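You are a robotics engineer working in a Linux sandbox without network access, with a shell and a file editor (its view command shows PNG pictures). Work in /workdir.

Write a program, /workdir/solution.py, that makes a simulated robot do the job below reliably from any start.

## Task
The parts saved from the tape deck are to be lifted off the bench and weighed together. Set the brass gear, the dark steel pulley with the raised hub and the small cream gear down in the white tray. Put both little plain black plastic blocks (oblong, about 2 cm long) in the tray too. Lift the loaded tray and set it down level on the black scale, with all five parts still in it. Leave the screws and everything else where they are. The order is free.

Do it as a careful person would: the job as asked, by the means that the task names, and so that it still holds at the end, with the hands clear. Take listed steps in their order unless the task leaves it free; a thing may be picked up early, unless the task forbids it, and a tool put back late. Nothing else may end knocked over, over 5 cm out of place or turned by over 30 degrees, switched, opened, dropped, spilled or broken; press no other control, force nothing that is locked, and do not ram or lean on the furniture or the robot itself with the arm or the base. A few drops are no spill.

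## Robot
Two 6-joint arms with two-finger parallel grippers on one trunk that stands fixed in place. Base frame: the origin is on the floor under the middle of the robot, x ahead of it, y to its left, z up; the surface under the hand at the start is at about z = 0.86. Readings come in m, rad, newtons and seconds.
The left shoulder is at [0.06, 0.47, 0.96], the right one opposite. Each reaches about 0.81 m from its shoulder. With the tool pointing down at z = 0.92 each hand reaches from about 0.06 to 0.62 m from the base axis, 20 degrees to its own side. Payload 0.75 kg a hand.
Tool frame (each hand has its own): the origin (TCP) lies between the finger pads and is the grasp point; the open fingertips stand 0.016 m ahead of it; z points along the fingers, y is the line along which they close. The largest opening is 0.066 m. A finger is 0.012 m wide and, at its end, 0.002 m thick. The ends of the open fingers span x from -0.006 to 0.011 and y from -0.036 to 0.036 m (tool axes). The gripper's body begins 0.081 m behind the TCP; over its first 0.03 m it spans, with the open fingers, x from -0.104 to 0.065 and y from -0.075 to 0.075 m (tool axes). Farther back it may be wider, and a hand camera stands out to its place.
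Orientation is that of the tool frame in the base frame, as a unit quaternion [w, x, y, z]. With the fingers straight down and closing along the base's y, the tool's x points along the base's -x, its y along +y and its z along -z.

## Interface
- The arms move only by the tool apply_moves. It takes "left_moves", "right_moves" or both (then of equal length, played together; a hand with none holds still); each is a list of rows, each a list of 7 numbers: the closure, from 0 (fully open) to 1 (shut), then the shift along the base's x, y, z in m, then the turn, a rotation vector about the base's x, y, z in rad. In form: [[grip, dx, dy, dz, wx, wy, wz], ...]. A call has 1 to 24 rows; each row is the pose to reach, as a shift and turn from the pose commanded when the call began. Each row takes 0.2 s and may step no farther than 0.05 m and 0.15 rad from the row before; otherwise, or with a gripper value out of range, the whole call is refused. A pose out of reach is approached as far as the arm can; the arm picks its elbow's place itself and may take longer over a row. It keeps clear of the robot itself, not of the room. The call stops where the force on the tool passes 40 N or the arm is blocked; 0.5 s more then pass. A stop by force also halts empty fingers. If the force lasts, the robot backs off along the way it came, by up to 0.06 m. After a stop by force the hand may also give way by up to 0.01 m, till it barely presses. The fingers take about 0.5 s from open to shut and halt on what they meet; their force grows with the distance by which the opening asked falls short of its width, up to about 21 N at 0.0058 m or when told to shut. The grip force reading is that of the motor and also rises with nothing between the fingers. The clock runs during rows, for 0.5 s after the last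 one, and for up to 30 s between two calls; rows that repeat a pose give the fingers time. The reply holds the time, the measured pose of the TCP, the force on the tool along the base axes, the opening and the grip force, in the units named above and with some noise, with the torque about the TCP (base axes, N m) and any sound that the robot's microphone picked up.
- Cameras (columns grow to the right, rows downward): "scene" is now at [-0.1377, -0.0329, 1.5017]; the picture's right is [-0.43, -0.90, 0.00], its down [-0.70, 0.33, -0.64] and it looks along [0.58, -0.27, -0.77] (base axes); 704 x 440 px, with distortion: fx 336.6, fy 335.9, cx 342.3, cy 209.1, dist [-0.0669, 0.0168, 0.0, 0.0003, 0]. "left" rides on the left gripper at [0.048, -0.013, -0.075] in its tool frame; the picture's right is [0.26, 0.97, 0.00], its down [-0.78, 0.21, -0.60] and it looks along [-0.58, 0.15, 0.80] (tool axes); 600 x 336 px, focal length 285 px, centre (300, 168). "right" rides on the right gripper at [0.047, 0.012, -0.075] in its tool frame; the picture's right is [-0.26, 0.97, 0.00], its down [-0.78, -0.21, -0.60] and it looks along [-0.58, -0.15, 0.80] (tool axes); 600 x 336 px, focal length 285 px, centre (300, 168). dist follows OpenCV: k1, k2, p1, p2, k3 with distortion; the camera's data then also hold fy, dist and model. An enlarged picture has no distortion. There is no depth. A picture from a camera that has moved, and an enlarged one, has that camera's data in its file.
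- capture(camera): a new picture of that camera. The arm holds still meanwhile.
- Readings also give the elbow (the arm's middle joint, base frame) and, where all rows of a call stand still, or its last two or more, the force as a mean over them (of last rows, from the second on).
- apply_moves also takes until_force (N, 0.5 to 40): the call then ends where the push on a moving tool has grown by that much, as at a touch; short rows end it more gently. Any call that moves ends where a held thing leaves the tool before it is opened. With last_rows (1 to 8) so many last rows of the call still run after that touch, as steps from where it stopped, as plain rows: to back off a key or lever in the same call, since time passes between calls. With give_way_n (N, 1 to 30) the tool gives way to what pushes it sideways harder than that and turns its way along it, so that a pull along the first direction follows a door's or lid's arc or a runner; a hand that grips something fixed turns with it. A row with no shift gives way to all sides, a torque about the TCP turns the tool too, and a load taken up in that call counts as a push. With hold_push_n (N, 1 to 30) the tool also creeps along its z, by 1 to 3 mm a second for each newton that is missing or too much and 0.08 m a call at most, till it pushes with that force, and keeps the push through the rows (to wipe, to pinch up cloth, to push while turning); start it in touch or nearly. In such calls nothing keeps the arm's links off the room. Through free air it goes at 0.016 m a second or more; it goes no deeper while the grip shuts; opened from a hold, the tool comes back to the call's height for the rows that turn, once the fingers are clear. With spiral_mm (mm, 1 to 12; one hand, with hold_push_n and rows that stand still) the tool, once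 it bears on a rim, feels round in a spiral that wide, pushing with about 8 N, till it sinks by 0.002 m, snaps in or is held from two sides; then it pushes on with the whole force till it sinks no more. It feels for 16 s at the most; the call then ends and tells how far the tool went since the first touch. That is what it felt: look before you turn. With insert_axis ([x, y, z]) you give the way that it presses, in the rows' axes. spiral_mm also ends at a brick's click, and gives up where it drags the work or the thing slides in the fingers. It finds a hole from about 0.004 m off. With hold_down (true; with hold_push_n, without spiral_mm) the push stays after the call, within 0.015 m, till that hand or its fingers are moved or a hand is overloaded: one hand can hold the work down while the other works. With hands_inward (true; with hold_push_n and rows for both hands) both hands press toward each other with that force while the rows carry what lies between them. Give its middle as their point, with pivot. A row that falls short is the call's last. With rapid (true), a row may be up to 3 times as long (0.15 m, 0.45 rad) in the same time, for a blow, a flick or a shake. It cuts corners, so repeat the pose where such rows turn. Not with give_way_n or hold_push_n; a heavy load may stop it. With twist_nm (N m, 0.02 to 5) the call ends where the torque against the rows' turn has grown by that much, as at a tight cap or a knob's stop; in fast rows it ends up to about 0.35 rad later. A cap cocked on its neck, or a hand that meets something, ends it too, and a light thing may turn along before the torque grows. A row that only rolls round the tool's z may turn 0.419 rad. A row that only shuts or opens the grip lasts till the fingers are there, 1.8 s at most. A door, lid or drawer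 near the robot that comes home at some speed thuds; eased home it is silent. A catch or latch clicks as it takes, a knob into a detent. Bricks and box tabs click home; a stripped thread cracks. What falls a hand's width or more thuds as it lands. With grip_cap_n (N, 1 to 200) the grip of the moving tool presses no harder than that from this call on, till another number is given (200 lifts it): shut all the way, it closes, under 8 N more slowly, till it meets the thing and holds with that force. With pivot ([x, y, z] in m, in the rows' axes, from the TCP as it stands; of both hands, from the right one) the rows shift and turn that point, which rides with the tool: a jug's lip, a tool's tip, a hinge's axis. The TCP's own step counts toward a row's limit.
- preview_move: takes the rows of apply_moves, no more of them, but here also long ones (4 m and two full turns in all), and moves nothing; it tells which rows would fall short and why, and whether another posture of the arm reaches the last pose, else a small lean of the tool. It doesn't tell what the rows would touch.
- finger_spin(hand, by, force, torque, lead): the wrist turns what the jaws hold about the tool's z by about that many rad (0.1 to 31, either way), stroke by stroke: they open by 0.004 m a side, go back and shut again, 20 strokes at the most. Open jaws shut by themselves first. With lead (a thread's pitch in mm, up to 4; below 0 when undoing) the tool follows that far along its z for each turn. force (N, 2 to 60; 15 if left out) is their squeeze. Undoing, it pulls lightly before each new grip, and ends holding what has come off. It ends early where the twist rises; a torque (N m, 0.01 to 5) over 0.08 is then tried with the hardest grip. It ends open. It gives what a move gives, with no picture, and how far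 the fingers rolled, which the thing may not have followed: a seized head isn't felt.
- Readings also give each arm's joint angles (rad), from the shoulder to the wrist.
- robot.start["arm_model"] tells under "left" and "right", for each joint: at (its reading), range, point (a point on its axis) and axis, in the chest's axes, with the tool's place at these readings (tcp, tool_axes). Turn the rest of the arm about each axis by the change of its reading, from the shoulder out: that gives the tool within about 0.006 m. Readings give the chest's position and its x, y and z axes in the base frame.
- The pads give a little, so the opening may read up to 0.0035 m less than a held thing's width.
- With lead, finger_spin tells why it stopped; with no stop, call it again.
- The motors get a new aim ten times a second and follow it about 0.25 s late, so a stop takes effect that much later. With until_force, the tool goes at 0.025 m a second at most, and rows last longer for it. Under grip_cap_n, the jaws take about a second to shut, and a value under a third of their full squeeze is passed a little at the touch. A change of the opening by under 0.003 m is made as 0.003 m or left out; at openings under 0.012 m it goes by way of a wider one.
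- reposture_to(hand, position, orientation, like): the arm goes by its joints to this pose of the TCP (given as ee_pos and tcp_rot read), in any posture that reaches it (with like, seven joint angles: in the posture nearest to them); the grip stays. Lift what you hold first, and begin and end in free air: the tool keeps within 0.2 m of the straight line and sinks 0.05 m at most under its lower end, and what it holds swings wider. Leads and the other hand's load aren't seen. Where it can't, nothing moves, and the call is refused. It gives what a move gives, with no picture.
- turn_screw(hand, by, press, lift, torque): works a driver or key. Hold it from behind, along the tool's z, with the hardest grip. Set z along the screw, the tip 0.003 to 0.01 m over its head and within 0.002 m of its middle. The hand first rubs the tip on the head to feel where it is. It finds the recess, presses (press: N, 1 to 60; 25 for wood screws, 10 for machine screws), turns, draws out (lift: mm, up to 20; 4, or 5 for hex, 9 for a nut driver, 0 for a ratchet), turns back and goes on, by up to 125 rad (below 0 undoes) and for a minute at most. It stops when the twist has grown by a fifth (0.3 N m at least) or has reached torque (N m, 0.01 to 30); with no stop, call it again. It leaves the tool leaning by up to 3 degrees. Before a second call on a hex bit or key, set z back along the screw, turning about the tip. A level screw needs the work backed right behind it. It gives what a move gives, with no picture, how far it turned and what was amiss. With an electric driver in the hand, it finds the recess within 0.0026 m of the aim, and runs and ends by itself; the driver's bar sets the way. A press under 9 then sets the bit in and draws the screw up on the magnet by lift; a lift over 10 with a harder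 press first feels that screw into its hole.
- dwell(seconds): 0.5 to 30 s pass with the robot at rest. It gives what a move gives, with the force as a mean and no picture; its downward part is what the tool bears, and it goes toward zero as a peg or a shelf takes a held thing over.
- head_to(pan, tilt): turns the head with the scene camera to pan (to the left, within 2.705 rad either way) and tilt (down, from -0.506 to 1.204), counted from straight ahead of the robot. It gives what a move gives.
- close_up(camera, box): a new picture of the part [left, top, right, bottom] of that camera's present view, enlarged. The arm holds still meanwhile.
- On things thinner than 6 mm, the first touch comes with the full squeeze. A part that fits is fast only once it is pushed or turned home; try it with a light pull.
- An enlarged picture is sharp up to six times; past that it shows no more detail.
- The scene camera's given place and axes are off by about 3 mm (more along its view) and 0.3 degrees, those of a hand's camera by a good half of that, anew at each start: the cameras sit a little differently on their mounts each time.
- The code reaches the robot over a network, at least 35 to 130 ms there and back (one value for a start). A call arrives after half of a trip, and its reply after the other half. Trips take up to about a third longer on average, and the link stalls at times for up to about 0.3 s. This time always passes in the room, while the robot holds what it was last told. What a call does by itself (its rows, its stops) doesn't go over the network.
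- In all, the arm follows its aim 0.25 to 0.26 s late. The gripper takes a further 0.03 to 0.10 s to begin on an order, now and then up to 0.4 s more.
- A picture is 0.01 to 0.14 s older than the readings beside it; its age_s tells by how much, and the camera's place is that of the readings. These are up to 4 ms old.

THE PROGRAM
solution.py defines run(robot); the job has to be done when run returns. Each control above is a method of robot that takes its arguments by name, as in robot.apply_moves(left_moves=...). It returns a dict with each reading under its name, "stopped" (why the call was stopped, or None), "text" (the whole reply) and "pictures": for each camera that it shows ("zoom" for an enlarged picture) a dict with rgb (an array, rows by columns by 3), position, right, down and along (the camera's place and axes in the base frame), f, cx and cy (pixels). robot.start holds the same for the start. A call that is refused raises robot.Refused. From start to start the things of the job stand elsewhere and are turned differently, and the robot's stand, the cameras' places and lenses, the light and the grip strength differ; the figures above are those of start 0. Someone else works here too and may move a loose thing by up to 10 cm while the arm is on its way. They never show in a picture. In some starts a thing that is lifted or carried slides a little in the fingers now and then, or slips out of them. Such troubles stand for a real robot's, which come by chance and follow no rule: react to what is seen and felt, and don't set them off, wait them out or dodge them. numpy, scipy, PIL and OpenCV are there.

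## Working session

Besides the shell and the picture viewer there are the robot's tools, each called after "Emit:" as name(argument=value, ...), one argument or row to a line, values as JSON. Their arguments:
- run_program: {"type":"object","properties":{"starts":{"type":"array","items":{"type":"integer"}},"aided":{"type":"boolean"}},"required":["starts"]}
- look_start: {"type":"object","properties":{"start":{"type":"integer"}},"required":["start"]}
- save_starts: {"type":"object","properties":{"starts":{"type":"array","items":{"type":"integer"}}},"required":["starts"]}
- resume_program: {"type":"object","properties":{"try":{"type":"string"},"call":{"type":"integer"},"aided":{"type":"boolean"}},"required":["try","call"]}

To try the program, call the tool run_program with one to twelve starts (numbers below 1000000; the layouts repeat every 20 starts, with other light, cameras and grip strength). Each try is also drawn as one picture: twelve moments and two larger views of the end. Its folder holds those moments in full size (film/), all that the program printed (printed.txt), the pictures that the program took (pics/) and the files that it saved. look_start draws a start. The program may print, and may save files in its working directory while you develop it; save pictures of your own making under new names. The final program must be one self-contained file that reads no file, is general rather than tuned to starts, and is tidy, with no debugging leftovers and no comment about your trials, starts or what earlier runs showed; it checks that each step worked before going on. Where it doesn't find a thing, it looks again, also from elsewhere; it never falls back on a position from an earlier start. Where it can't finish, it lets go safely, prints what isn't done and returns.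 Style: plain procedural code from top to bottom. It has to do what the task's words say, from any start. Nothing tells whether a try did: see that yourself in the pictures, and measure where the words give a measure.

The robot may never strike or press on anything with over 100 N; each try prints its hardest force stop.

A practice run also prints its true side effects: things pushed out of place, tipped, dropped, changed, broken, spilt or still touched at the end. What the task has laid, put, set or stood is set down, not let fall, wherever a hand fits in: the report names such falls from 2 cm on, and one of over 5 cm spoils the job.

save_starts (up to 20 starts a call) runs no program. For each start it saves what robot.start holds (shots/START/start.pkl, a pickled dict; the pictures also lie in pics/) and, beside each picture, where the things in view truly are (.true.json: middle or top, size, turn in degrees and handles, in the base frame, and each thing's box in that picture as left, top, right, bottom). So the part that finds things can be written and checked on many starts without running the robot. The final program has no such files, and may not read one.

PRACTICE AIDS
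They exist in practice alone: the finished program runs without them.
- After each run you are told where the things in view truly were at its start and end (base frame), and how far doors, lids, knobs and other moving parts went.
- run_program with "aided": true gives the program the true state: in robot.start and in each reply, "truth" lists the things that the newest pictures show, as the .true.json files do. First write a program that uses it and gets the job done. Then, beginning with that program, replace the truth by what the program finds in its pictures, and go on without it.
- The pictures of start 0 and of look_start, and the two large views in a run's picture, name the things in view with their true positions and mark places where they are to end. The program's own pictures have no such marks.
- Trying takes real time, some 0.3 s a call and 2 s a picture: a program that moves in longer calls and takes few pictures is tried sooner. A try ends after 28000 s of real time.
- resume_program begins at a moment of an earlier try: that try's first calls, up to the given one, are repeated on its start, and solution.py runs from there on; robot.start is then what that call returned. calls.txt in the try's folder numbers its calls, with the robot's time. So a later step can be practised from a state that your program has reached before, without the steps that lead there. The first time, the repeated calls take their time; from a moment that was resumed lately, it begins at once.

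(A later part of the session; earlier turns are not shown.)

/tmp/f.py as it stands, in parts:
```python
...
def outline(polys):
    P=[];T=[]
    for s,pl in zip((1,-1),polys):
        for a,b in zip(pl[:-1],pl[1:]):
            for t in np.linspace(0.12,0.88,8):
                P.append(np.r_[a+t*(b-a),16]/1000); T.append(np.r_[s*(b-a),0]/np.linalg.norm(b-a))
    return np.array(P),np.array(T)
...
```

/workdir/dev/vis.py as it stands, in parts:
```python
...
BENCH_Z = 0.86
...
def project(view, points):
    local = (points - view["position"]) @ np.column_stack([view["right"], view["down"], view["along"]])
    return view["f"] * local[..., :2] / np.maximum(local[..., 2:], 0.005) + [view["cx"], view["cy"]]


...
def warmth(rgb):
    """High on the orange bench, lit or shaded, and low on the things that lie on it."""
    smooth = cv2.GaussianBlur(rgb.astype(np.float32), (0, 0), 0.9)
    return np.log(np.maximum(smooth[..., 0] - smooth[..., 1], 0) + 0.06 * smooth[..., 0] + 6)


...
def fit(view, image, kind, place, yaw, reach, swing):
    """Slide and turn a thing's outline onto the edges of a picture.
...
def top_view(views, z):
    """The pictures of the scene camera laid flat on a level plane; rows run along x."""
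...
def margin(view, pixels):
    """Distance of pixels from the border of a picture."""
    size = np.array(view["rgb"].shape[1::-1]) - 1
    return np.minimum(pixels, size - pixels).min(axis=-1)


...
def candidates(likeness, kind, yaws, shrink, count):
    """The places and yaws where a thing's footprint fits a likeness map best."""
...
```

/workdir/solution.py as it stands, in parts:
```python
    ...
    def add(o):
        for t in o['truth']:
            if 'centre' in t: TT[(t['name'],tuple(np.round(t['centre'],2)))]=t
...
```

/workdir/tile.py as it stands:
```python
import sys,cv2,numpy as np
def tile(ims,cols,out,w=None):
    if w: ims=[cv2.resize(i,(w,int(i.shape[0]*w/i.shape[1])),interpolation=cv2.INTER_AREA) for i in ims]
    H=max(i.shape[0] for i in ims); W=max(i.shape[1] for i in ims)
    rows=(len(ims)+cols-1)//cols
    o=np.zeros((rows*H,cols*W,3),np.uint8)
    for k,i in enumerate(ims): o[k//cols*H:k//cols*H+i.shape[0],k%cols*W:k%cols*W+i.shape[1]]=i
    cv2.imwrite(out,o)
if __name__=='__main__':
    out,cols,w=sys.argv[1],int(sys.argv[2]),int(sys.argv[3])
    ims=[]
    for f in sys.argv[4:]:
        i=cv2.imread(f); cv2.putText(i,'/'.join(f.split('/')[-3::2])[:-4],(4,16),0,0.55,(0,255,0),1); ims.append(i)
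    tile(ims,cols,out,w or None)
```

View /tmp/t.png

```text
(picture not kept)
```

```bash
cd /workdir; cat > /tmp/g.py <<'E'
import sys,glob,time,pickle,collections; sys.path.insert(0,'/workdir/dev')
from vis import *
from an import tile
np.set_printoptions(suppress=True,linewidth=200,precision=2)
ims=[]
def hues(rgb):
    r,g,b=np.moveaxis(cv2.GaussianBlur(rgb.astype(np.float32),(0,0),1.0)+4,-1,0)
    return r,g,b
for r in sorted(glob.glob('/workdir/runs/005_*')):
    D=pickle.load(open(r+'/log.pkl','rb'))
    tl=[e['pic'] for e in D['log'] if e['tag']=='tile']
    t0=time.time()
    flat=top_view(tl,BENCH_Z+0.003)
    t1=time.time()
    R,G,B=hues(flat)
    orange=(R>1.25*G)&(G>1.2*B)&(R>60)
    bench=np.median(flat[orange],axis=0)
    pale=(B/R>1.6*bench[2]/bench[0])
    white=pale&(G>0.5*bench[1]); black=(R<0.33*bench[0])&pale&(R>6)
    out=[r[-3:],bench]
    for kind,m,nm in (('tray',white,'drip tray'),('scale',black,'parts scale')):
        c=candidates(m,kind,np.arange(18)*np.pi/18,4,2)
        t=[t for t in D['truth'] if t['name']==nm][0]
        sc,pl,yaw=c[0]
        v=[e['pic'] for e in D['log'] if e['tag']=='wide'][0]
        v=max(tl,key=lambda v:margin(v,project(v,pl)))
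        p2,y2,sh=fit(v,warmth(v['rgb']),kind,pl,yaw,0.025,0.15)
        ty=t['yaw']+(90 if kind=='scale' else 0)
        out+=[kind,np.array([x[0] for x in c]),(pl[:2]-t['centre'][:2])*1000,(p2[:2]-t['centre'][:2])*1000,round((np.degrees(y2)-ty+90)%180-90,1),round(sh,2)]
    g=[t for t in D['truth'] if t['name']=='brass gear'][0]; pl=np.r_[g['centre'][:2],BENCH_Z]
    v=max(tl,key=lambda v:margin(v,project(v,pl))); p2,_,_=fit(v,warmth(v['rgb']),'gear',pl,0,0.01,0)
    print(*out,'gear',(p2-pl)[:2]*1000,'%.1f %.1f'%(t1-t0,time.time()-t1))
    hue=(R-G)/(R+G); hb=(bench[0]-bench[1])/(bench[0]+bench[1])
    yel=(G-B)/(G+B); yb=(bench[1]-bench[2])/(bench[1]+bench[2])
    busy=(hue<0.6*hb)|(hue>1.9*hb)|(yel<0.4*yb)
    busy=cv2.morphologyEx(busy.astype(np.uint8),cv2.MORPH_OPEN,np.ones((2,2)))
    bulk=cv2.morphologyEx(cv2.morphologyEx(busy,cv2.MORPH_CLOSE,np.ones((5,5))),cv2.MORPH_OPEN,cv2.getStructuringElement(cv2.MORPH_ELLIPSE,(45,45)))
    im=flat[...,::-1].copy(); im[busy>0]=im[busy>0]//2+np.uint8([120,0,0]); im[bulk>0]=im[bulk>0]//2+np.uint8([0,120,0])
    ims.append(im[::-1,::-1].copy())
tile(ims[:6],2,'/tmp/t.png',700)
E
python3 /tmp/g.py
```

```text
100 [183. 117.  63.] tray [0.95 0.68] [4. 4.] [-3.81  4.39] 0.3 0.77 scale [0.76 0.27] [8. 0.] [-5.67  2.34] 0.6 0.47 gear [-3.75  4.69] 0.3 0.2
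101 [189. 119.  65.] tray [0.9  0.67] [9. 2.] [-3.5   0.83] 0.0 0.89 scale [0.92 0.42] [ 6. -3.] [-5.72  3.64] -0.5 0.83 gear [-1.25  1.88] 0.3 0.2
104 [187. 125.  72.] tray [0.95 0.68] [7. 0.] [-1.98  4.3 ] -0.5 0.83 scale [0.85 0.41] [10. -1.] [-3.67  6.03] -0.2 0.84 gear [-1.88  1.25] 0.2 0.2
105 [198. 134.  81.] tray [0.93 0.7 ] [11.  1.] [4.36 0.61] -0.1 0.86 scale [0.9  0.52] [12. -4.] [4.19 3.81] -0.7 0.92 gear [4.69 0.63] 0.2 0.2
106 [164. 109.  63.] tray [0.85 0.68] [8. 3.] [-2.35  6.71] -0.1 0.69 scale [0.7  0.17] [11.  1.] [-1.11  7.25] 0.3 0.61 gear [-3.12  7.19] 0.2 0.2
108 [167. 107.  58.] tray [0.89 0.7 ] [10.  1.] [-4.45  6.08] 0.8 0.77 scale [0.74 0.05] [18.  9.] [2.37 1.97] -1.0 0.52 gear [-0.94  7.81] 0.3 0.2
109 [197. 129.  72.] tray [0.89 0.7 ] [10.  0.] [-1.33  3.91] -0.6 0.91 scale [0.8  0.28] [11. -2.] [1.23 9.33] -1.7 0.55 gear [-0.31  1.56] 0.3 0.2
113 [196. 132.  73.] tray [0.96 0.72] [10.  4.] [-2.5   3.61] -0.6 0.84 scale [0.89 0.5 ] [10. -1.] [-2.5  10.72] 0.6 0.75 gear [1.56 2.19] 0.2 0.2
115 [179. 117.  65.] tray [0.93 0.7 ] [13. -2.] [3.23 1.13] -0.1 0.83 scale [0.92 0.51] [16. -9.] [7.02 1.94] -0.3 0.92 gear [ 4.06 -0.62] 0.2 0.2
116 [194. 127.  71.] tray [0.93 0.7 ] [12. -8.] [-1.67 -6.05] -0.6 1.0 scale [0.87 0.48] [ 14. -13.] [ 0.33 -5.58] 0.0 0.73 gear [ 0.94 -7.5 ] 0.2 0.2
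```

View /tmp/t.png

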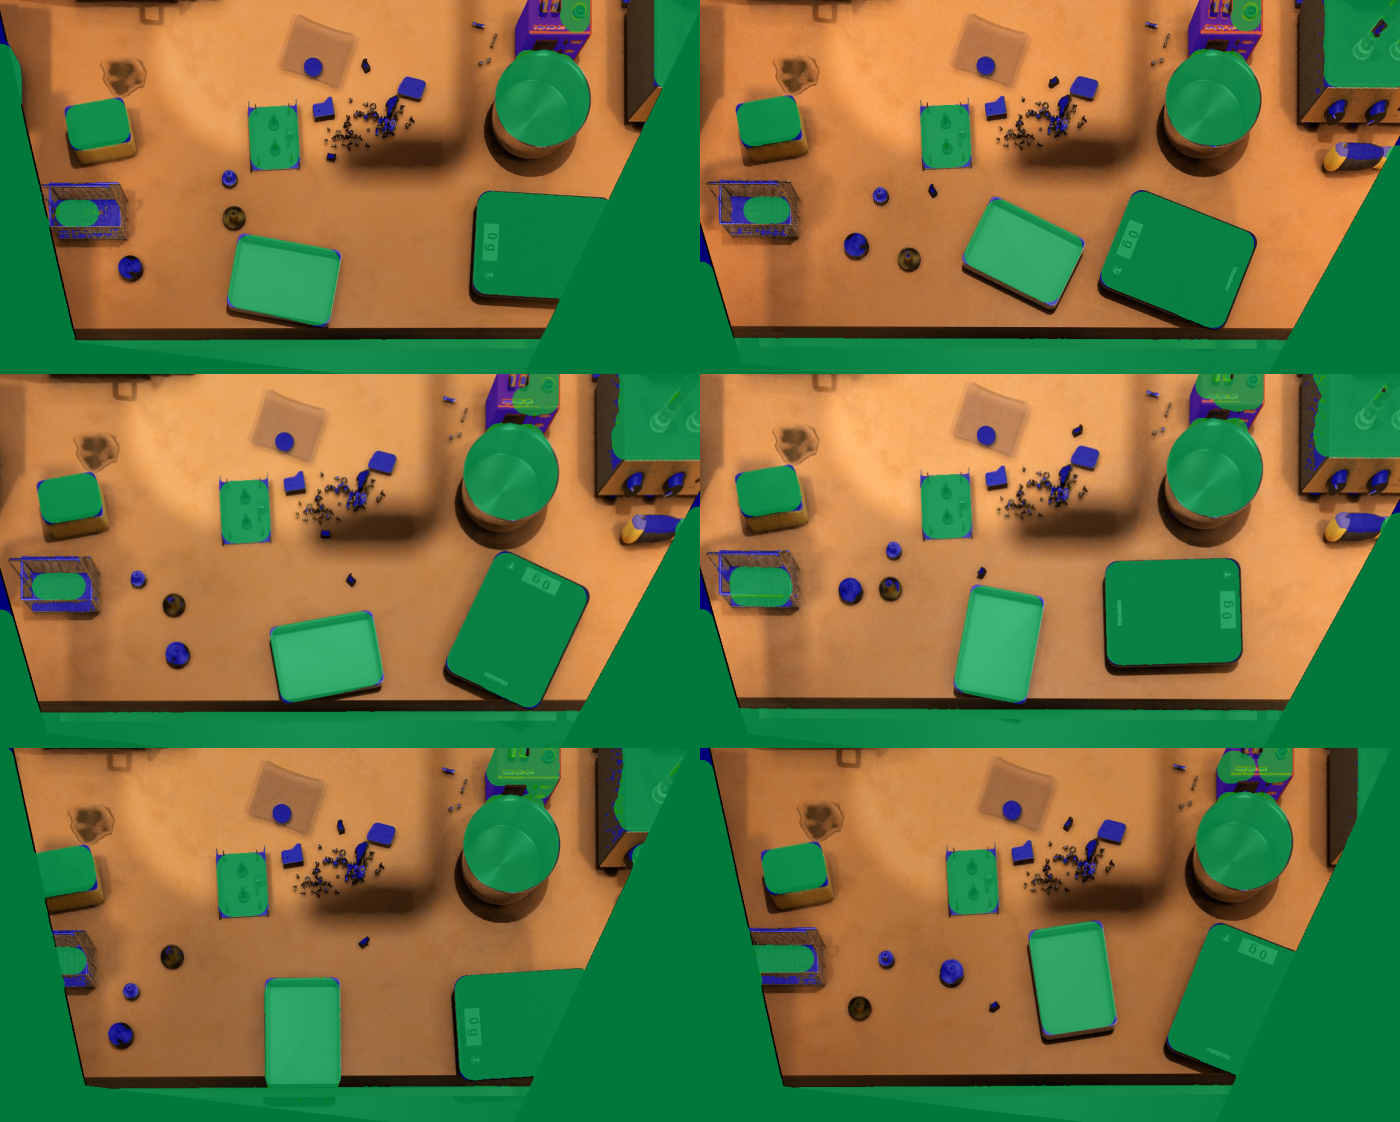

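```bash
cd /workdir; cat > dev/sol.py <<'E'
"""Put the five tape deck parts in the white tray and set the loaded tray on the black scale.

A thing is a dict of kind, place (the middle of its underside) and yaw.
A pose of a hand is x, y, z of the point between the fingertips, then heading, pitch and roll:
with all three at zero the fingers point down and close along y, and pitch leans them ahead.
"""
import cv2
import numpy as np
from scipy import ndimage
from scipy.optimize import least_squares
from scipy.spatial.transform import Rotation

BENCH_Z = 0.86
UP = np.array([0.0, 0.0, 1.0])

# Every thing is a stack of rounded slabs: (length, width, corner radius, bottom, top).
SLABS = {
    "gear": [(0.036, 0.036, 0.018, 0.0, 0.005), (0.012, 0.012, 0.006, 0.0, 0.012)],
    "pulley": [(0.039, 0.039, 0.0195, 0.0, 0.006), (0.013, 0.013, 0.0065, 0.0, 0.014)],
    "pinion": [(0.025, 0.025, 0.0125, 0.0, 0.006), (0.010, 0.010, 0.005, 0.0, 0.013)],
    "block": [(0.0165, 0.0095, 0.001, 0.0, 0.0065)],
    "tray": [(0.170, 0.120, 0.010, 0.0, 0.016)],
    "scale": [(0.220, 0.170, 0.016, 0.013, 0.018)],
}
WANTED = {"pulley": 1, "gear": 1, "pinion": 1, "block": 2}
TRAY_FLOOR = 0.003
TRAY_HEIGHT = SLABS["tray"][0][4]
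SCALE_HEIGHT = SLABS["scale"][0][4]

# The top view of the bench: its near right corner, its size in cells, and the size of a cell.
MAP_ORIGIN = np.array([0.12, -0.70])
MAP_CELLS = (640, 1160)
CELL = 0.001
MAP_Z = BENCH_Z + 0.003
HEAD_POSES = [(-0.12, 0.88), (0.15, 0.80), (-0.40, 0.95)]

SHOULDER = {"left": np.array([0.06, 0.47, 0.96]), "right": np.array([0.06, -0.47, 0.96])}
PARKED = {"left": np.array([0.26, 0.48, 1.07, 0, 0, 0]), "right": np.array([0.26, -0.50, 1.07, 0, 0, 0])}
WIDEST = 0.066
TIP_TO_WRIST = 0.216
WRIST_REACH = 0.572
WRIST_SWING = 1.9
PITCHES = (0.0, 0.2, 0.35, 0.5, 0.62)
HOVER = 0.032
TRANSIT = 0.11

# Outlines of the right hand's open fingertips as its camera sees them, in the tool frame.
FINGERTIPS = np.array([[(5.3, -45.0, 16), (7.8, -33.2, 16), (-1.5, -33.2, 16), (-8.9, -38.4, 16)],
                       [(-6.6, 35.3, 16), (-1.5, 33.2, 16), (7.8, 33.2, 16), (4.9, 43.2, 16)]]) / 1000


# ---------------------------------------------------------------- geometry

def turn(angle):
    return Rotation.from_rotvec(UP * angle).as_matrix()


def wrap(angle, period=2 * np.pi):
    return (angle + period / 2) % period - period / 2


def distance(a, b):
    """Distance along the bench."""
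    return np.linalg.norm(np.asarray(a)[..., :2] - np.asarray(b)[..., :2], axis=-1)


def solid(thing):
    """Corner points of a thing."""
    angles = (np.arange(32) + 0.5) * np.pi / 16
    ring = np.column_stack([np.cos(angles), np.sin(angles)])
    points = []
    for length, width, radius, bottom, top in SLABS[thing["kind"]]:
        flat = np.sign(ring) * [length / 2 - radius, width / 2 - radius] + radius * ring
        points += [np.column_stack([flat, np.full(32, z)]) for z in (bottom, top)]
    return np.vstack(points) @ turn(thing["yaw"]).T + thing["place"]


def outside(thing, points):
    """How far points lie outside a thing's footprint; below zero within it."""
    length, width, radius = SLABS[thing["kind"]][0][:3]
    local = (points[..., :2] - thing["place"][:2]) @ turn(thing["yaw"])[:2, :2]
    beyond = np.abs(local) - [length / 2 - radius, width / 2 - radius]
    return np.linalg.norm(np.maximum(beyond, 0), axis=-1) + np.minimum(beyond.max(axis=-1), 0) - radius


def grid(*axes):
    """All combinations of the values of some axes, one to a row."""
    return np.stack(np.meshgrid(*axes, indexing="ij"), -1).reshape(-1, len(axes))


def map_points(z):
    cells = np.stack(np.meshgrid(*map(np.arange, MAP_CELLS), indexing="ij"), -1)
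    return np.dstack([MAP_ORIGIN + CELL * cells, np.full(MAP_CELLS, z)])


def map_value(layer, points):
    cells = np.clip(np.round((points[..., :2] - MAP_ORIGIN) / CELL).astype(int), 0, np.array(MAP_CELLS) - 1)
    return layer[cells[..., 0], cells[..., 1]]


# ---------------------------------------------------------------- pictures

def camera_axes(view):
    return np.column_stack([view["right"], view["down"], view["along"]])


def project(view, points):
    local = (points - view["position"]) @ camera_axes(view)
    return view["f"] * local[..., :2] / np.maximum(local[..., 2:], 0.005) + [view["cx"], view["cy"]]


def margin(view, pixels):
    """Distance of pixels from the border of a picture."""
    size = np.array(view["rgb"].shape[1::-1]) - 1
    return np.minimum(pixels, size - pixels).min(axis=-1)


def channels(rgb):
    return np.moveaxis(cv2.GaussianBlur(rgb.astype(np.float32), (0, 0), 0.9), -1, 0)


def warmth(rgb):
    """High on the orange bench, lit or shaded, and low on the things that lie on it."""
    red, green, _ = channels(rgb)
    return np.log(np.maximum(red - green, 0) + 0.06 * red + 6)


def silhouette(view, points, count):
    """Points spread along the outline of a convex solid, and the outward normals in the picture."""
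    pixels = project(view, points)
    order = cv2.convexHull(pixels.astype(np.float32), returnPoints=False)[:, 0]
    order = np.append(order, order[0])
    along = np.append(0, np.cumsum(np.linalg.norm(np.diff(points[order], axis=0), axis=1)))
    marks = (np.arange(count) + 0.5) * along[-1] / count
    spread = np.column_stack([np.interp(marks, along, points[order, k]) for k in range(3)])
    return spread, normals_of(np.diff(pixels[order], axis=0)[np.searchsorted(along, marks) - 1])


def normals_of(tangents):
    return tangents[:, ::-1] * [1, -1] / np.linalg.norm(tangents, axis=1, keepdims=True)


def contrast(image, pixels, normals, width):
    """How much the image rises from just inside to just outside an outline."""
    inner, outer = (ndimage.map_coordinates(image, [p[..., 1], p[..., 0]], order=1, cval=np.nan)
                    for p in (pixels - width * normals, pixels + width * normals))
    return np.nan_to_num(outer - inner)


def fit(view, image, thing, reach):
    """Slide and turn a thing's outline onto the edges of a picture.

    The thing comes back with the share of its outline that lies on an edge, and their strength."""
    shifts = grid(np.linspace(-1, 1, 9), np.linspace(-1, 1, 9), [0])
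    pixel = np.linalg.norm(thing["place"] - view["position"]) / view["f"]
    swing = {"block": 0.5, "tray": 0.15, "scale": 0.15}.get(thing["kind"], 0.0)
    while True:
        width = max(1.5, reach / 4 / pixel)
        soft = cv2.GaussianBlur(image, (0, 0), width / 3)
        tries = []
        for yaw in np.unique(thing["yaw"] + np.linspace(-swing, swing, 9)):
            points, normals = silhouette(view, solid(dict(thing, yaw=yaw)), 64)
            rise = contrast(soft, project(view, points + reach * shifts[:, None]), normals, width)
            edge = np.tanh(rise / 0.6).mean(axis=1)
            k = edge.argmax()
            tries.append(dict(thing, place=thing["place"] + reach * shifts[k], yaw=yaw,
                              edge=edge[k], share=(rise[k] > 0.2).mean()))
        thing = max(tries, key=lambda t: t["edge"])
        if reach / 4 < 0.6 * pixel:
            return thing
        reach, swing = reach / 2, swing / 2


def colours(view, thing):
    """Colours of the pixels within a thing's outline, and of those just round it."""
    mask = np.ones(view["rgb"].shape[:2], np.uint8)
    cv2.fillConvexPoly(mask, cv2.convexHull(np.int32(np.round(project(view, solid(thing))))), 0)
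    pixel = np.linalg.norm(thing["place"] - view["position"]) / view["f"]
    off = cv2.distanceTransform(mask, cv2.DIST_L2, 3) * pixel
    within = cv2.erode(1 - mask, np.ones((3, 3))) > 0
    return view["rgb"][within] + 1.0, view["rgb"][(off > 0.0025) & (off < 0.006)] + 1.0


def top_view(views, z):
    """Pictures laid flat on a level plane; rows run along x."""
    points = map_points(z)
    flat, depth = np.zeros(MAP_CELLS + (3,), np.uint8), np.zeros(MAP_CELLS)
    for view in views:
        pixels = project(view, points).astype(np.float32)
        inside = margin(view, pixels)
        better = inside > depth
        flat[better] = cv2.remap(view["rgb"], pixels, None, cv2.INTER_LINEAR)[better]
        depth[better] = inside[better]
    return flat


def dips(image, size, full):
    """From 0 to 1: how far the image dips under its surroundings, in spots smaller than size."""
    around = cv2.morphologyEx(cv2.GaussianBlur(image, (0, 0), 1.2), cv2.MORPH_CLOSE, np.ones((size, size)))
    return np.clip((around - image - 0.15) / full, 0, 1)


def candidates(likeness, kind, z, count):
    """The things of a kind whose footprints fit a likeness map best."""
    length, width = SLABS[kind][0][:2]
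    shrink, steps = (4, 18) if width > 0.1 else (1, 1 if length == width else 8)
    small = cv2.blur(likeness.astype(np.float32), (shrink, shrink))[::shrink, ::shrink]
    cell = CELL * shrink
    half = int(0.75 * np.hypot(length, width) / cell) + 3
    cells = grid(*[np.arange(-half, half + 1)] * 2).reshape(2 * half + 1, -1, 2)
    yaws, scores = np.arange(steps) * np.pi / steps, []
    for yaw in yaws:
        off = outside({"kind": kind, "place": np.zeros(3), "yaw": yaw}, cell * cells)
        core, ring = off <= 0, (off > 0.002) & (off <= 0.005 + width / 12)
        scores.append(cv2.filter2D(small, -1, core / core.sum() - ring / ring.sum()))
    best = np.max(scores, axis=0)
    peaks = np.argwhere(best == ndimage.maximum_filter(best, int(1.5 * width / cell)))
    peaks = peaks[np.argsort(-best[tuple(peaks.T)])[:count]]
    return [{"kind": kind, "place": np.append(MAP_ORIGIN + cell * np.array([i, j]), z),
             "yaw": yaws[np.argmax([s[i, j] for s in scores])], "like": best[i, j]} for i, j in peaks]


# ---------------------------------------------------------------- the scene camera

def aim_head(job, pan, tilt):
    job["now"] = job["robot"].head_to(pan=pan, tilt=tilt)
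    job["wide"] = job["robot"].capture(camera="scene")["pictures"]["scene"]


def close_up(job, middle, width):
    """An enlarged picture of the scene, so many pixels wide, about a pixel."""
    size = np.array(job["wide"]["rgb"].shape[1::-1])
    half = size * min(width / size[0], 1) / 2
    middle = np.clip(middle, half, size - half)
    box = [int(v) for v in np.concatenate([middle - half, middle + half])]
    return job["robot"].close_up(camera="scene", box=box)["pictures"]["zoom"]


def look_at(job, place, radius):
    wide = job["wide"]
    span = radius * wide["f"] / ((place - wide["position"]) @ wide["along"])
    return close_up(job, project(wide, place), 2.7 * span)


def look_over_bench(job):
    """Enlarged pictures that together cover the bench within the arms' reach."""
    wide = job["wide"]
    width = 0.72 * wide["f"]
    half = np.array([0.5, 0.31]) * width
    pixels = project(wide, grid([0.17, 0.73], [-0.62, 0.43], [BENCH_Z]))
    low = np.maximum(pixels.min(axis=0), 0) + half
    high = np.minimum(pixels.max(axis=0), wide["rgb"].shape[1::-1]) - half
    counts = np.ceil(np.maximum(high - low, 0) / (2 * half - 28)).astype(int) + 1
    return [close_up(job, middle, width) for middle in grid(*map(np.linspace, low, high, counts))]


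def bench_colour(flat):
    red, green, blue = channels(flat)
    return np.median(flat[(red > 1.25 * green) & (green > 1.2 * blue) & (red > 60)], axis=0)


def find_large(job, kind, flat, near=None):
    """The white tray or the black scale in a top view, with the match it gives."""
    red, green, blue = channels(flat)
    bench = job["bench"]
    pale = (blue + 4) / (red + 4) > 1.6 * bench[2] / bench[0]
    if kind == "tray":
        likeness = pale * np.clip(green / bench[1] - 0.2, 0, 1)
    else:
        likeness = pale & (red < 0.33 * bench[0]) & (flat.max(axis=-1) > 0)
    found = [t for t in candidates(likeness, kind, BENCH_Z, 3) if near is None or distance(t["place"], near) < 0.15]
    return found[0] if found and found[0]["like"] > 0.35 else None


def refine_large(job, thing, view=None):
    view = view or look_at(job, thing["place"], 0.16)
    return fit(view, warmth(view["rgb"]), thing, 0.025)


def display_end(flat, scale):
    """The scale, turned so that its x runs away from the display and the button."""
    patch = grid(np.linspace(0.07, 0.09, 5), np.linspace(-0.02, 0.02, 9), [0]) @ turn(scale["yaw"]).T
    middle = on_map(job_camera, scale["place"]) if False else scale["place"]
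    ahead, behind = (map_value(flat[..., 1], middle + side * patch).mean() for side in (1, -1))
    return dict(scale, yaw=scale["yaw"] + np.pi * (ahead > behind))


def looks_right(part, view):
    """Whether an outline holds the colour of its kind and has bare bench all round it."""
    within, around = colours(view, part)
    if len(within) < 10 or len(around) < 10:
        return False
    own, (red, green, blue) = np.median(within, axis=0), np.median(around, axis=0)
    warm = around[:, 0] - around[:, 1]
    part["clear"] = (warm > 0.55 * np.quantile(warm, 0.7)).mean()
    if not 0.10 < (red - green) / (red + green) < 0.36 or (green - blue) / (green + blue) < 0.13:
        return False
    yellow = (own[1] - own[2]) / (own[1] + own[2] + 10)
    light = np.quantile(within[:, 1], 0.75) / red
    merit = part["like"] + part["share"] + part["clear"]
    return {"gear": merit > 2.55 and yellow > 0.27,
            "pulley": merit > 2.6 and yellow < 0.24 and part["edge"] > 0.73,
            "pinion": merit > 2.6 and light > 0.47,
            "block": merit > 2.55 and light < 0.35}[part["kind"]]


def find_loose(job, tiles, flat):
    """The parts that lie on the bench, the best match first for each kind."""
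    warm = warmth(flat)
    large, small = dips(warm, 51, 0.5), dips(warm, 21, 0.7)
    images = [warmth(tile["rgb"]) for tile in tiles]
    loose = []
    for kind in WANTED:
        found = []
        for part in candidates(small if kind == "block" else large, kind, BENCH_Z, 12 if kind == "block" else 5):
            k = np.argmax([margin(tile, project(tile, part["place"])) for tile in tiles])
            part = fit(tiles[k], images[k], part, 0.004)
            if looks_right(part, tiles[k]) and all(outside(other, part["place"]) > 0.003 for other in loose):
                found.append(part)
        found.sort(key=lambda p: -(p["like"] + p["edge"] + p["clear"]))
        loose += found[:WANTED[kind] - sum(p["kind"] == kind for p in job["loaded"])]
    return loose, large


def shadow_of(job, thing, grow):
    """The cells of the top view that a thing covers as the scene camera sees it."""
    eye, points = job["wide"]["position"], solid(thing)
    flat = eye + (points - eye) * (MAP_Z - eye[2]) / (points[:, 2:] - eye[2])
    cells = np.round((np.vstack([flat, points])[:, :2] - MAP_ORIGIN) / CELL).astype(np.int32)
    mask = cv2.fillConvexPoly(np.zeros(MAP_CELLS, np.uint8), cv2.convexHull(cells[:, ::-1].copy()), 1)
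    return cv2.dilate(mask, disc(grow)) > 0


def disc(radius):
    size = 2 * int(radius / CELL) + 1
    return cv2.getStructuringElement(cv2.MORPH_ELLIPSE, (size, size))


def map_clutter(job, flat, spots):
    """Mark what is not bare bench, the job's own things aside; bulky things count as tall."""
    red, green, blue = channels(flat) + 4
    bench = job["bench"]
    hue = (red - green) / (red + green) / ((bench[0] - bench[1]) / (bench[0] + bench[1]))
    yellow = (green - blue) / (green + blue) / ((bench[1] - bench[2]) / (bench[1] + bench[2]))
    odd = (hue < 0.6) | (hue > 1.9) | (yellow < 0.4)
    bench_edge = np.argmax(odd.mean(axis=1) < 0.5)
    fine = dips(warmth(flat), 21, 0.5) > 0.7
    clutter = odd | fine
    for thing in [job["tray"], job["scale"]] + job["loose"]:
        clutter &= ~shadow_of(job, thing, 0.006)
    clutter[:bench_edge + 12] = False
    clutter = clutter.astype(np.uint8)
    bulk = cv2.morphologyEx(cv2.morphologyEx(clutter, cv2.MORPH_CLOSE, disc(0.003)), cv2.MORPH_OPEN, disc(0.022))
    job["clutter"] = clutter > 0
    job["bulk"] = cv2.dilate(bulk, np.ones((28, 9)), anchor=(4, 0)) > 0
    job["bench_edge"] = MAP_ORIGIN[0] + CELL * bench_edge


def survey(job):
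    """Find the tray, the scale, the parts and the clutter. Both hands have to be parked."""
    tiles = look_over_bench(job)
    flat = top_view(tiles, MAP_Z)
    job["bench"] = bench_colour(flat)
    scale, tray = find_large(job, "scale", flat), find_large(job, "tray", flat)
    if scale is None or tray is None:
        return False
    job["scale"] = display_end(top_view(tiles, BENCH_Z + SCALE_HEIGHT), refine_large(job, scale))
    job["tray"] = refine_large(job, tray)
    job["loose"], spots = find_loose(job, tiles, flat)
    map_clutter(job, flat, spots)
    job["flat"] = flat
    return True


def look_again(job, kind):
    """Find the tray or the scale anew near its last place, with a hand at work over it."""
    last = job[kind]
    view = look_at(job, last["place"], 0.22)
    found = find_large(job, kind, top_view([view], last["place"][2] + TRAY_HEIGHT / 2), last["place"])
    tries = [last] + ([dict(found, place=np.append(found["place"][:2], last["place"][2]))] if found else [])
    best = max((refine_large(job, thing, view) for thing in tries), key=lambda t: t["edge"])
    return dict(best, yaw=last["yaw"] + wrap(best["yaw"] - last["yaw"], np.pi))


# ---------------------------------------------------------------- the arms

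def tool_axes(pose):
    angles = pose[..., 3:] * [1, -1, 1]
    return Rotation.from_euler("ZYX", angles).as_matrix() * [-1, 1, -1]


def fingertip(pitch):
    """The point between the fingertips, in the tool frame; leaning, it is at their lower corner."""
    return np.array([0.003 + 0.008 * np.clip(pitch, 0, 0.6), 0.0, 0.016])


def tcp_of(pose):
    return pose[:3] - tool_axes(pose) @ fingertip(pose[4])


def bearing(hand, points):
    return np.arctan2(points[..., 1] - SHOULDER[hand][1], points[..., 0] - SHOULDER[hand][0])


def raised(pose, height):
    return pose + [0, 0, height, 0, 0, 0]


def posture(job, hand):
    """The tool's place and axes as read, and how they change with each joint's angle."""
    now, model = job["now"], job["model"][hand]
    position = np.array(now[hand + "_ee_pos"])
    axes = Rotation.from_quat(np.roll(now[hand + "_tcp_rot"], -1)).as_matrix()
    rotation, shift, columns = np.array(now["chest axes"]).T, np.array(now["chest position"]), []
    for at, point, axis, angle in zip(model["at"], np.array(model["point"]), np.array(model["axis"]),
                                      now[hand + "_joint angles"]):
        if axis.any():
            columns.append(np.append(np.cross(rotation @ axis, position - rotation @ point - shift), rotation @ axis))
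            joint = Rotation.from_rotvec(axis * (angle - at)).as_matrix()
            rotation, shift = rotation @ joint, shift + rotation @ (point - joint @ point)
    return {"tcp": position, "axes": axes, "jacobian": np.transpose(columns)}


def true_tool(read, offsets):
    """The tool's place and axes once the joints' offsets are allowed for."""
    error = read["jacobian"] @ offsets
    return read["tcp"] + error[:3], Rotation.from_rotvec(error[3:]).as_matrix() @ read["axes"]


def hand_pose(job, hand):
    tcp, axes = true_tool(posture(job, hand), job["offsets"][hand])
    heading, pitch, roll = Rotation.from_matrix(axes * [-1, 1, -1]).as_euler("ZYX") * [1, -1, 1]
    tip = tcp + axes @ fingertip(pitch)
    outward = bearing(hand, tip)
    return np.append(tip, [outward + wrap(heading - outward), pitch, roll])


def move(job, hand, goal, step=0.04, **options):
    """One call that goes straight from where the hand is to a pose."""
    start = hand_pose(job, hand)
    way = goal - start
    count = int(np.clip(np.ceil(max(np.linalg.norm(way[:3]) / step, np.abs(way[3:]).sum() / (3 * step))), 1, 24))
    rows = []
    for pose in np.linspace(start, goal, count + 1)[1:]:
        swing = Rotation.from_matrix(tool_axes(pose) @ tool_axes(start).T).as_rotvec()
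        rows.append([float(v) for v in (job["grip"][hand], *(tcp_of(pose) - tcp_of(start)), *swing)])
    job["now"] = job["robot"].apply_moves(**{hand + "_moves": rows}, **options)
    return job["now"]["stopped"] is None


def travel(job, hand, goal, leg=0.5, step=0.04):
    """Go straight to a pose in legs, each of which makes good the sag of the one before."""
    start = hand_pose(job, hand)
    way = goal - start
    count = int(np.ceil(max(np.linalg.norm(way[:3]) / leg, np.abs(way[3:]).sum() / (4.5 * leg), 1)))
    return all(move(job, hand, pose, step) for pose in np.linspace(start, goal, count + 1)[1:])


def settle(job, hand, goal, tolerance=0.002):
    """Close in on a pose until the readings agree with it."""
    for _ in range(5):
        error = hand_pose(job, hand) - goal
        if np.abs(error[:3]).max() < tolerance and np.abs(error[3:]).max() < 10 * tolerance:
            return True
        if not move(job, hand, goal, 0.02):
            break
    return False


def set_gap(job, hand, gap):
    job["grip"][hand] = float(np.clip(1 - gap / WIDEST, 0, 1))
    job["now"] = job["robot"].apply_moves(**{hand + "_moves": [[job["grip"][hand], 0, 0, 0, 0, 0, 0]] * 2})


def finger_gap(job, hand):
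    return job["now"][hand + "_finger_gap"]


def above(hand, pose):
    """A pose at transit height from which the hand comes down to a pose, drawn in to be in reach."""
    high = np.append(pose[:2], [BENCH_Z + TRANSIT, *pose[3:]])
    wrist = high[:3] - TIP_TO_WRIST * tool_axes(high)[:, 2] - SHOULDER[hand]
    spare = np.sqrt((WRIST_REACH - 0.01) ** 2 - wrist[2] ** 2) / np.linalg.norm(wrist[:2]) - 1
    high[:2] += wrist[:2] * min(spare, 0)
    return high


def approach(job, hand, pose):
    return travel(job, hand, above(hand, pose)) and travel(job, hand, pose, 0.05, 0.02)


def park(job, hand):
    """Rise clear of the bench, then go out of the scene camera's way."""
    pose = hand_pose(job, hand)
    if pose[2] < BENCH_Z + TRANSIT - 0.02:
        if pose[2] < BENCH_Z + HOVER + 0.01:
            travel(job, hand, raised(pose, HOVER), 0.02, 0.01)
        travel(job, hand, raised(above(hand, pose), 0.01), step=0.025)
    for _ in range(3):
        if travel(job, hand, PARKED[hand]):
            break


def touch_down(job, hand, pose):
    """Lower the hand to a pose in which it, or what it holds, rests on something."""
    settle(job, hand, raised(pose, 0.018), 0.003)
    move(job, hand, raised(pose, 0.009), 0.004)
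    move(job, hand, raised(pose, -0.005), 0.004)
    for _ in range(2):
        before = hand_pose(job, hand)
        move(job, hand, raised(before, -0.003), 0.003)
        if hand_pose(job, hand)[2] > before[2] - 0.001:
            break
    return hand_pose(job, hand)


# ---------------------------------------------------------------- the hand cameras

def hand_picture(job, hand):
    return dict(job["robot"].capture(camera=hand)["pictures"][hand], read=posture(job, hand))


def in_tool(picture):
    """A hand's picture with its camera placed in the tool frame."""
    read = picture["read"]
    right, down, along = (read["axes"].T @ camera_axes(picture)).T
    return dict(picture, position=(picture["position"] - read["tcp"]) @ read["axes"],
                right=right, down=down, along=along)


def corrected(picture, offsets, mount):
    """A hand's picture with its camera placed where it truly is."""
    local, (tcp, axes) = in_tool(picture), true_tool(picture["read"], offsets)
    right, down, along = (axes @ camera_axes(local)).T
    return dict(picture, position=tcp + axes @ (local["position"] + mount), right=right, down=down, along=along)


def hand_view(job, hand):
    return corrected(hand_picture(job, hand), job["offsets"][hand], job["mount"][hand])


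def measure_mount(hand, pictures):
    """How far a hand's camera sits from its given place, judged by the open fingertips."""
    view = in_tool(pictures[0])
    corners = FINGERTIPS * [1, 1 if hand == "right" else -1, 1]
    starts, ends = corners[:, :-1].reshape(-1, 3), corners[:, 1:].reshape(-1, 3)
    points = np.linspace(starts, ends, 10)[1:-1].reshape(-1, 3)
    normals = normals_of(np.tile(project(view, ends) - project(view, starts), (8, 1)))
    images = [np.log(channels(picture["rgb"])[0] + 6) for picture in pictures]
    mount = np.zeros(3)
    for reach in (0.006, 0.001):
        tries = mount + reach * grid(*[np.linspace(-1, 1, 19)] * 3)
        pixels = project(view, points - tries[:, None])
        edge = np.mean([np.tanh(np.abs(contrast(image, pixels, normals, 1.2)) / 1.5) for image in images], (0, 2))
        mount = tries[np.argmax(edge - 500 * (tries ** 2).sum(axis=1))]
    return mount


def whiteness(rgb):
    """About 1 on the tray, -1 on the bench and 0 on dark things."""
    red, _, blue = channels(rgb) + 3
    return cv2.GaussianBlur(np.float32((red > 55) * (1.0 * (blue > 0.68 * red) - (blue < 0.6 * red))), (0, 0), 0.8)


def rim_matches(view, image, corners, span):
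    """Points of the tray's rim, and the pixels and normals of the edges found near them."""
    points, normals = silhouette(view, corners, 200)
    top = points[:, 2] > corners[:, 2].mean() + 0.45 * TRAY_HEIGHT
    points, normals = points[top], normals[top]
    pixels = project(view, points) + np.arange(-span, span + 0.1, 0.25)[:, None, None] * normals
    drop = -contrast(image, pixels, normals, 1.2)
    good = drop.max(axis=0) > 1.1
    return points[good], pixels[drop.argmax(axis=0), np.arange(len(points))][good], normals[good]


def measure_offsets(pictures, mount, tray):
    """The joints' offsets that lay the tray's rim onto its edges, and how many points then fit."""
    images, corners, offsets = [whiteness(picture["rgb"]) for picture in pictures], solid(tray), np.zeros(6)

    def misses(offsets):
        return np.concatenate([((project(corrected(picture, offsets, mount), points) - pixels) * normals).sum(axis=1)
                               for picture, (points, pixels, normals) in zip(pictures, matches)])

    for span in (40, 28, 16, 8, 4, 4):
        matches = [rim_matches(corrected(picture, offsets, mount), image, corners, span)
                   for picture, image in zip(pictures, images)]
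        offsets = least_squares(lambda x: np.append(misses(x), x / [0.01, 0.01, 0.01, 0.03, 0.03, 0.04]),
                                offsets, loss="soft_l1", x_scale=0.01).x
    return offsets, int((np.abs(misses(offsets)) < 1.5).sum())


def calibrate(job, hand):
    """Look at the tray from two sides to learn where the hand and its camera truly are."""
    tray, pictures = job["tray"], []
    job["grip"][hand] = 0.0
    for side in (-0.4, 0.4):
        heading = bearing(hand, tray["place"]) + side
        poses = np.array([[*(tray["place"] - turn(heading)[:, 0] * (0.06 + 0.25 * pitch) + UP * 0.1),
                           heading, pitch, 0] for pitch in PITCHES])
        pose = poses[np.argmax(np.append(in_reach(hand, poses)[:-1], True))]
        travel(job, hand, above(hand, pose))
        settle(job, hand, above(hand, pose), 0.008)
        pictures.append(hand_picture(job, hand))
    park(job, hand)
    if distance(look_again(job, "tray")["place"], tray["place"]) > 0.004:
        return
    mount = measure_mount(hand, pictures)
    offsets, count = measure_offsets(pictures, mount, tray)
    note("calib", hand, np.degrees(offsets), mount * 1000, count)
    if count > 80:
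        job["offsets"][hand], job["mount"][hand] = offsets, mount
        job["calibrated"].add(hand)


def sight(job, hand, part):
    """A part as the hand's camera sees it near its known place, or None."""
    view = hand_view(job, hand)
    seen = fit(view, warmth(view["rgb"]), part, 0.009)
    note("sight", part["kind"], (seen["place"] - part["place"]) * 1000, seen["share"], seen["edge"], view=view, thing=seen)
    return seen if seen["share"] > 0.6 else None


# ---------------------------------------------------------------- planning

def in_reach(hand, poses):
    wrist = poses[:, :3] + UP * 0.02 - TIP_TO_WRIST * tool_axes(poses)[:, :, 2] - SHOULDER[hand]
    return (np.linalg.norm(wrist, axis=1) < WRIST_REACH) & (np.abs(poses[:, 3] - bearing(hand, poses)) < WRIST_SWING)


def obstacles(job, skip):
    """Maps of the distance to the nearest low thing and to the nearest tall one."""
    points = map_points(MAP_Z)
    low = job["clutter"] | (np.abs(outside(job["tray"], points) + 0.001) < 0.0015) & (skip is not job["tray"])
    for thing in job["loose"] + job["loaded"] + [job["scale"]] * (job["tray"]["place"][2] < MAP_Z):
        if thing is not skip:
            low |= outside(thing, points) < 0.001
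    return [cv2.distanceTransform(np.uint8(~mask), cv2.DIST_L2, 5) * CELL for mask in (low, job["bulk"])]


def crowding(maps, poses, gap):
    """The cost of how near the fingers, the hand and its camera come to other things."""
    points = [(0.003 + x * (0.005 + 0.3 * up), side * (gap / 2 + 0.001 + 0.3 * up), 0.016 - up)
              for x in (-1, 1) for side in (-1, 1) for up in (0.0, 0.012, 0.04, 0.07)]
    points += [(0.003, side * (gap / 2 - 0.006), 0.016) for side in (-1, 1)]
    points += [(x, y, -0.081) for x, y in ((0, -0.075), (0, 0.075), (-0.104, -0.03), (-0.104, 0.03))]
    points += [(0.065, y, -0.065) for y in (-0.03, 0.03)]
    points = poses[:, None, :3] + (np.array(points) - fingertip(0)) @ tool_axes(poses).transpose(0, 2, 1)
    room = np.min([np.hypot(map_value(layer, points), np.maximum(points[..., 2] - BENCH_Z - height, 0))
                   for layer, height in zip(maps, (0.018, 0.07))], axis=0)
    return 3 * np.exp(-room / 0.005).sum(axis=1)


def strain(hand, poses):
    """The cost of the arm's posture; endless out of reach."""
    cost = 2 * poses[:, 4] + 0.15 * (poses[:, 3] - bearing(hand, poses)) ** 2
    return np.where(in_reach(hand, poses), cost, np.inf)


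def grasps(part, hand, pitch):
    """Ways to take a part: pose, the width between the fingers, and the cost of a poor hold."""
    length, width = SLABS[part["kind"]][0][:2]
    outward = bearing(hand, part["place"])
    if length == width:
        ways = [(heading, width, 0.0) for heading in np.arange(-7, 8) * 0.25]
    else:
        ways = [(wrap(part["yaw"] + quarter * np.pi / 2 + skew - outward), length if quarter % 2 else width,
                 0.8 * (quarter % 2) + 4 * abs(skew)) for quarter in range(4) for skew in (-0.25, 0, 0.25)]
    return [(np.array([*part["place"], outward + heading, pitch, 0]), across, cost) for heading, across, cost in ways]


def spots_in_tray(job, part):
    """Places on the tray's floor, with their costs: the heavy parts go to either side of its middle."""
    tray = job["tray"]
    local = grid(np.linspace(-0.06, 0.06, 13), np.linspace(-0.036, 0.036, 7), [TRAY_FLOOR])
    wish = {"pulley": (0.045, 0.0), "gear": (-0.05, 0.0), "pinion": (0.0, 0.0), "block": (0.045, 0.036)}[part["kind"]]
    cost = 25 * distance(np.abs(local) if part["kind"] == "block" else local, wish)
    cost += 5 * ((np.abs(local[:, 0]) < 0.025) & (np.abs(local[:, 1]) > 0.02))
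    return local @ turn(tray["yaw"]).T + tray["place"], cost


def spots_on_bench(job, maps, other):
    """Free places from which the other hand can take a part on, with their costs."""
    spots = grid(np.arange(job["bench_edge"] + 0.045, 0.5, 0.015), np.arange(-0.2, 0.2, 0.015), [BENCH_Z])
    spots = spots[(outside(job["tray"], spots) > 0.03) & (distance(spots, SHOULDER[other]) < 0.62)]
    cost = 15 * np.maximum(distance(spots, SHOULDER[other]) - 0.54, 0)
    return spots, 4 + cost + 40 * np.maximum(0.06 - np.minimum(*(map_value(m, spots) for m in maps)), 0)


def best_set_down(job, maps, part, hand, pitch):
    """The cheapest pose in which to set a part down, in the tray or else for the other hand."""
    length = SLABS[part["kind"]][0][0]
    spots, costs = map(np.concatenate, zip(spots_in_tray(job, part),
                                           spots_on_bench(job, maps, "left" if hand == "right" else "right")))
    costs += 20 * np.exp(-(map_value(maps[0], spots) - length / 2) / 0.004)
    costs[distance(spots, part["place"]) < 0.03] = np.inf
    index, swing = grid(np.arange(len(spots)), np.arange(-4, 5) * 0.35).T
    index = index.astype(int)
    poses = np.column_stack([spots[index], bearing(hand, spots[index]) + swing, 0 * swing + pitch, 0 * swing])
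    costs = costs[index] + strain(hand, poses) + crowding(maps, poses, length + 0.01)
    return costs.min(), poses[costs.argmin()]


def plan_transfer(job, part):
    """The hand, the grasp, the width across it and the set-down pose for a part, or None."""
    maps, plans = obstacles(job, part), []
    for hand in SHOULDER:
        for pitch in PITCHES:
            ways = grasps(part, hand, pitch)
            costs = [cost + strain(hand, pose[None])[0] + crowding(maps, pose[None], width + 0.02)[0]
                     for pose, width, cost in ways]
            if np.isfinite(min(costs)):
                grasp, width, _ = ways[np.argmin(costs)]
                cost, goal = best_set_down(job, maps, part, hand, pitch)
                plans.append((min(costs) + cost, hand, grasp, width, goal))
    plans = [plan for plan in plans if np.isfinite(plan[0])]
    note("plan", part["kind"], *[(round(p[0], 1), p[1][0], p[2][4]) for p in plans])
    return min(plans, key=lambda plan: plan[0])[1:] if plans else None


def route(job, hand, start, goal, radius):
    """Poses along a short way at carrying height that keeps a radius clear of tall things."""
    tall = cv2.distanceTransform(np.uint8(~job["bulk"]), cv2.DIST_L2, 5) * CELL
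    ways = []
    for share, dx, dy in grid([0.3, 0.5, 0.7], *[np.linspace(-0.12, 0.12, 13)] * 2):
        via = start + share * (goal - start) + [dx, dy, 0, 0, 0, 0]
        path = np.vstack([np.linspace(start, via, 15), np.linspace(via, goal, 15)])
        lengths = np.append(distance(path[1:], path[:-1]), 0)
        cost = lengths @ (1 + 400 * np.maximum(radius - map_value(tall, path), 0)) + 0.01 * np.hypot(dx, dy)
        ways.append((cost + (distance(via, SHOULDER[hand]) > max(distance([start, goal], SHOULDER[hand]))), via))
    return [min(ways, key=lambda way: way[0])[1], goal]


# ---------------------------------------------------------------- the steps

def pick(job, hand, part, grasp, width):
    """Take a part off the bench by its sides; whether it is in the fingers afterwards."""
    job["grip"][hand] = 1 - (width + 0.022) / WIDEST
    if not approach(job, hand, raised(grasp, HOVER)):
        return False
    settle(job, hand, raised(grasp, HOVER), 0.004)
    seen = sight(job, hand, part)
    for _ in range(3):
        if seen is None:
            return False
        aim = np.array([*seen["place"], grasp[3] + seen["yaw"] - part["yaw"], *grasp[4:]])
        down = touch_down(job, hand, aim)
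        seen = sight(job, hand, seen)
        note("down", (down - aim)[:3] * 1000, np.degrees((down - aim)[3:]), job["now"][hand + "_contact_force"])
        if seen is not None:
            off = np.abs((seen["place"] - down[:3]) @ turn(down[3]))
            if off[0] < 0.0035 and off[1] < 0.005 and off[2] < 0.0045:
                break
        move(job, hand, raised(down, 0.02), 0.01)
    else:
        return False
    set_gap(job, hand, 0.0)
    note("gap", finger_gap(job, hand), width)
    if abs(finger_gap(job, hand) - width) > 0.007:
        set_gap(job, hand, width + 0.022)
        return False
    travel(job, hand, raised(down, HOVER), 0.02, 0.01)
    return holding(job, hand)


def holding(job, hand):
    return finger_gap(job, hand) > 0.003


def carry(job, hand, goal):
    """Carry a part low over the bench to a pose; whether it is still held there."""
    for pose in route(job, hand, hand_pose(job, hand), goal, 0.045):
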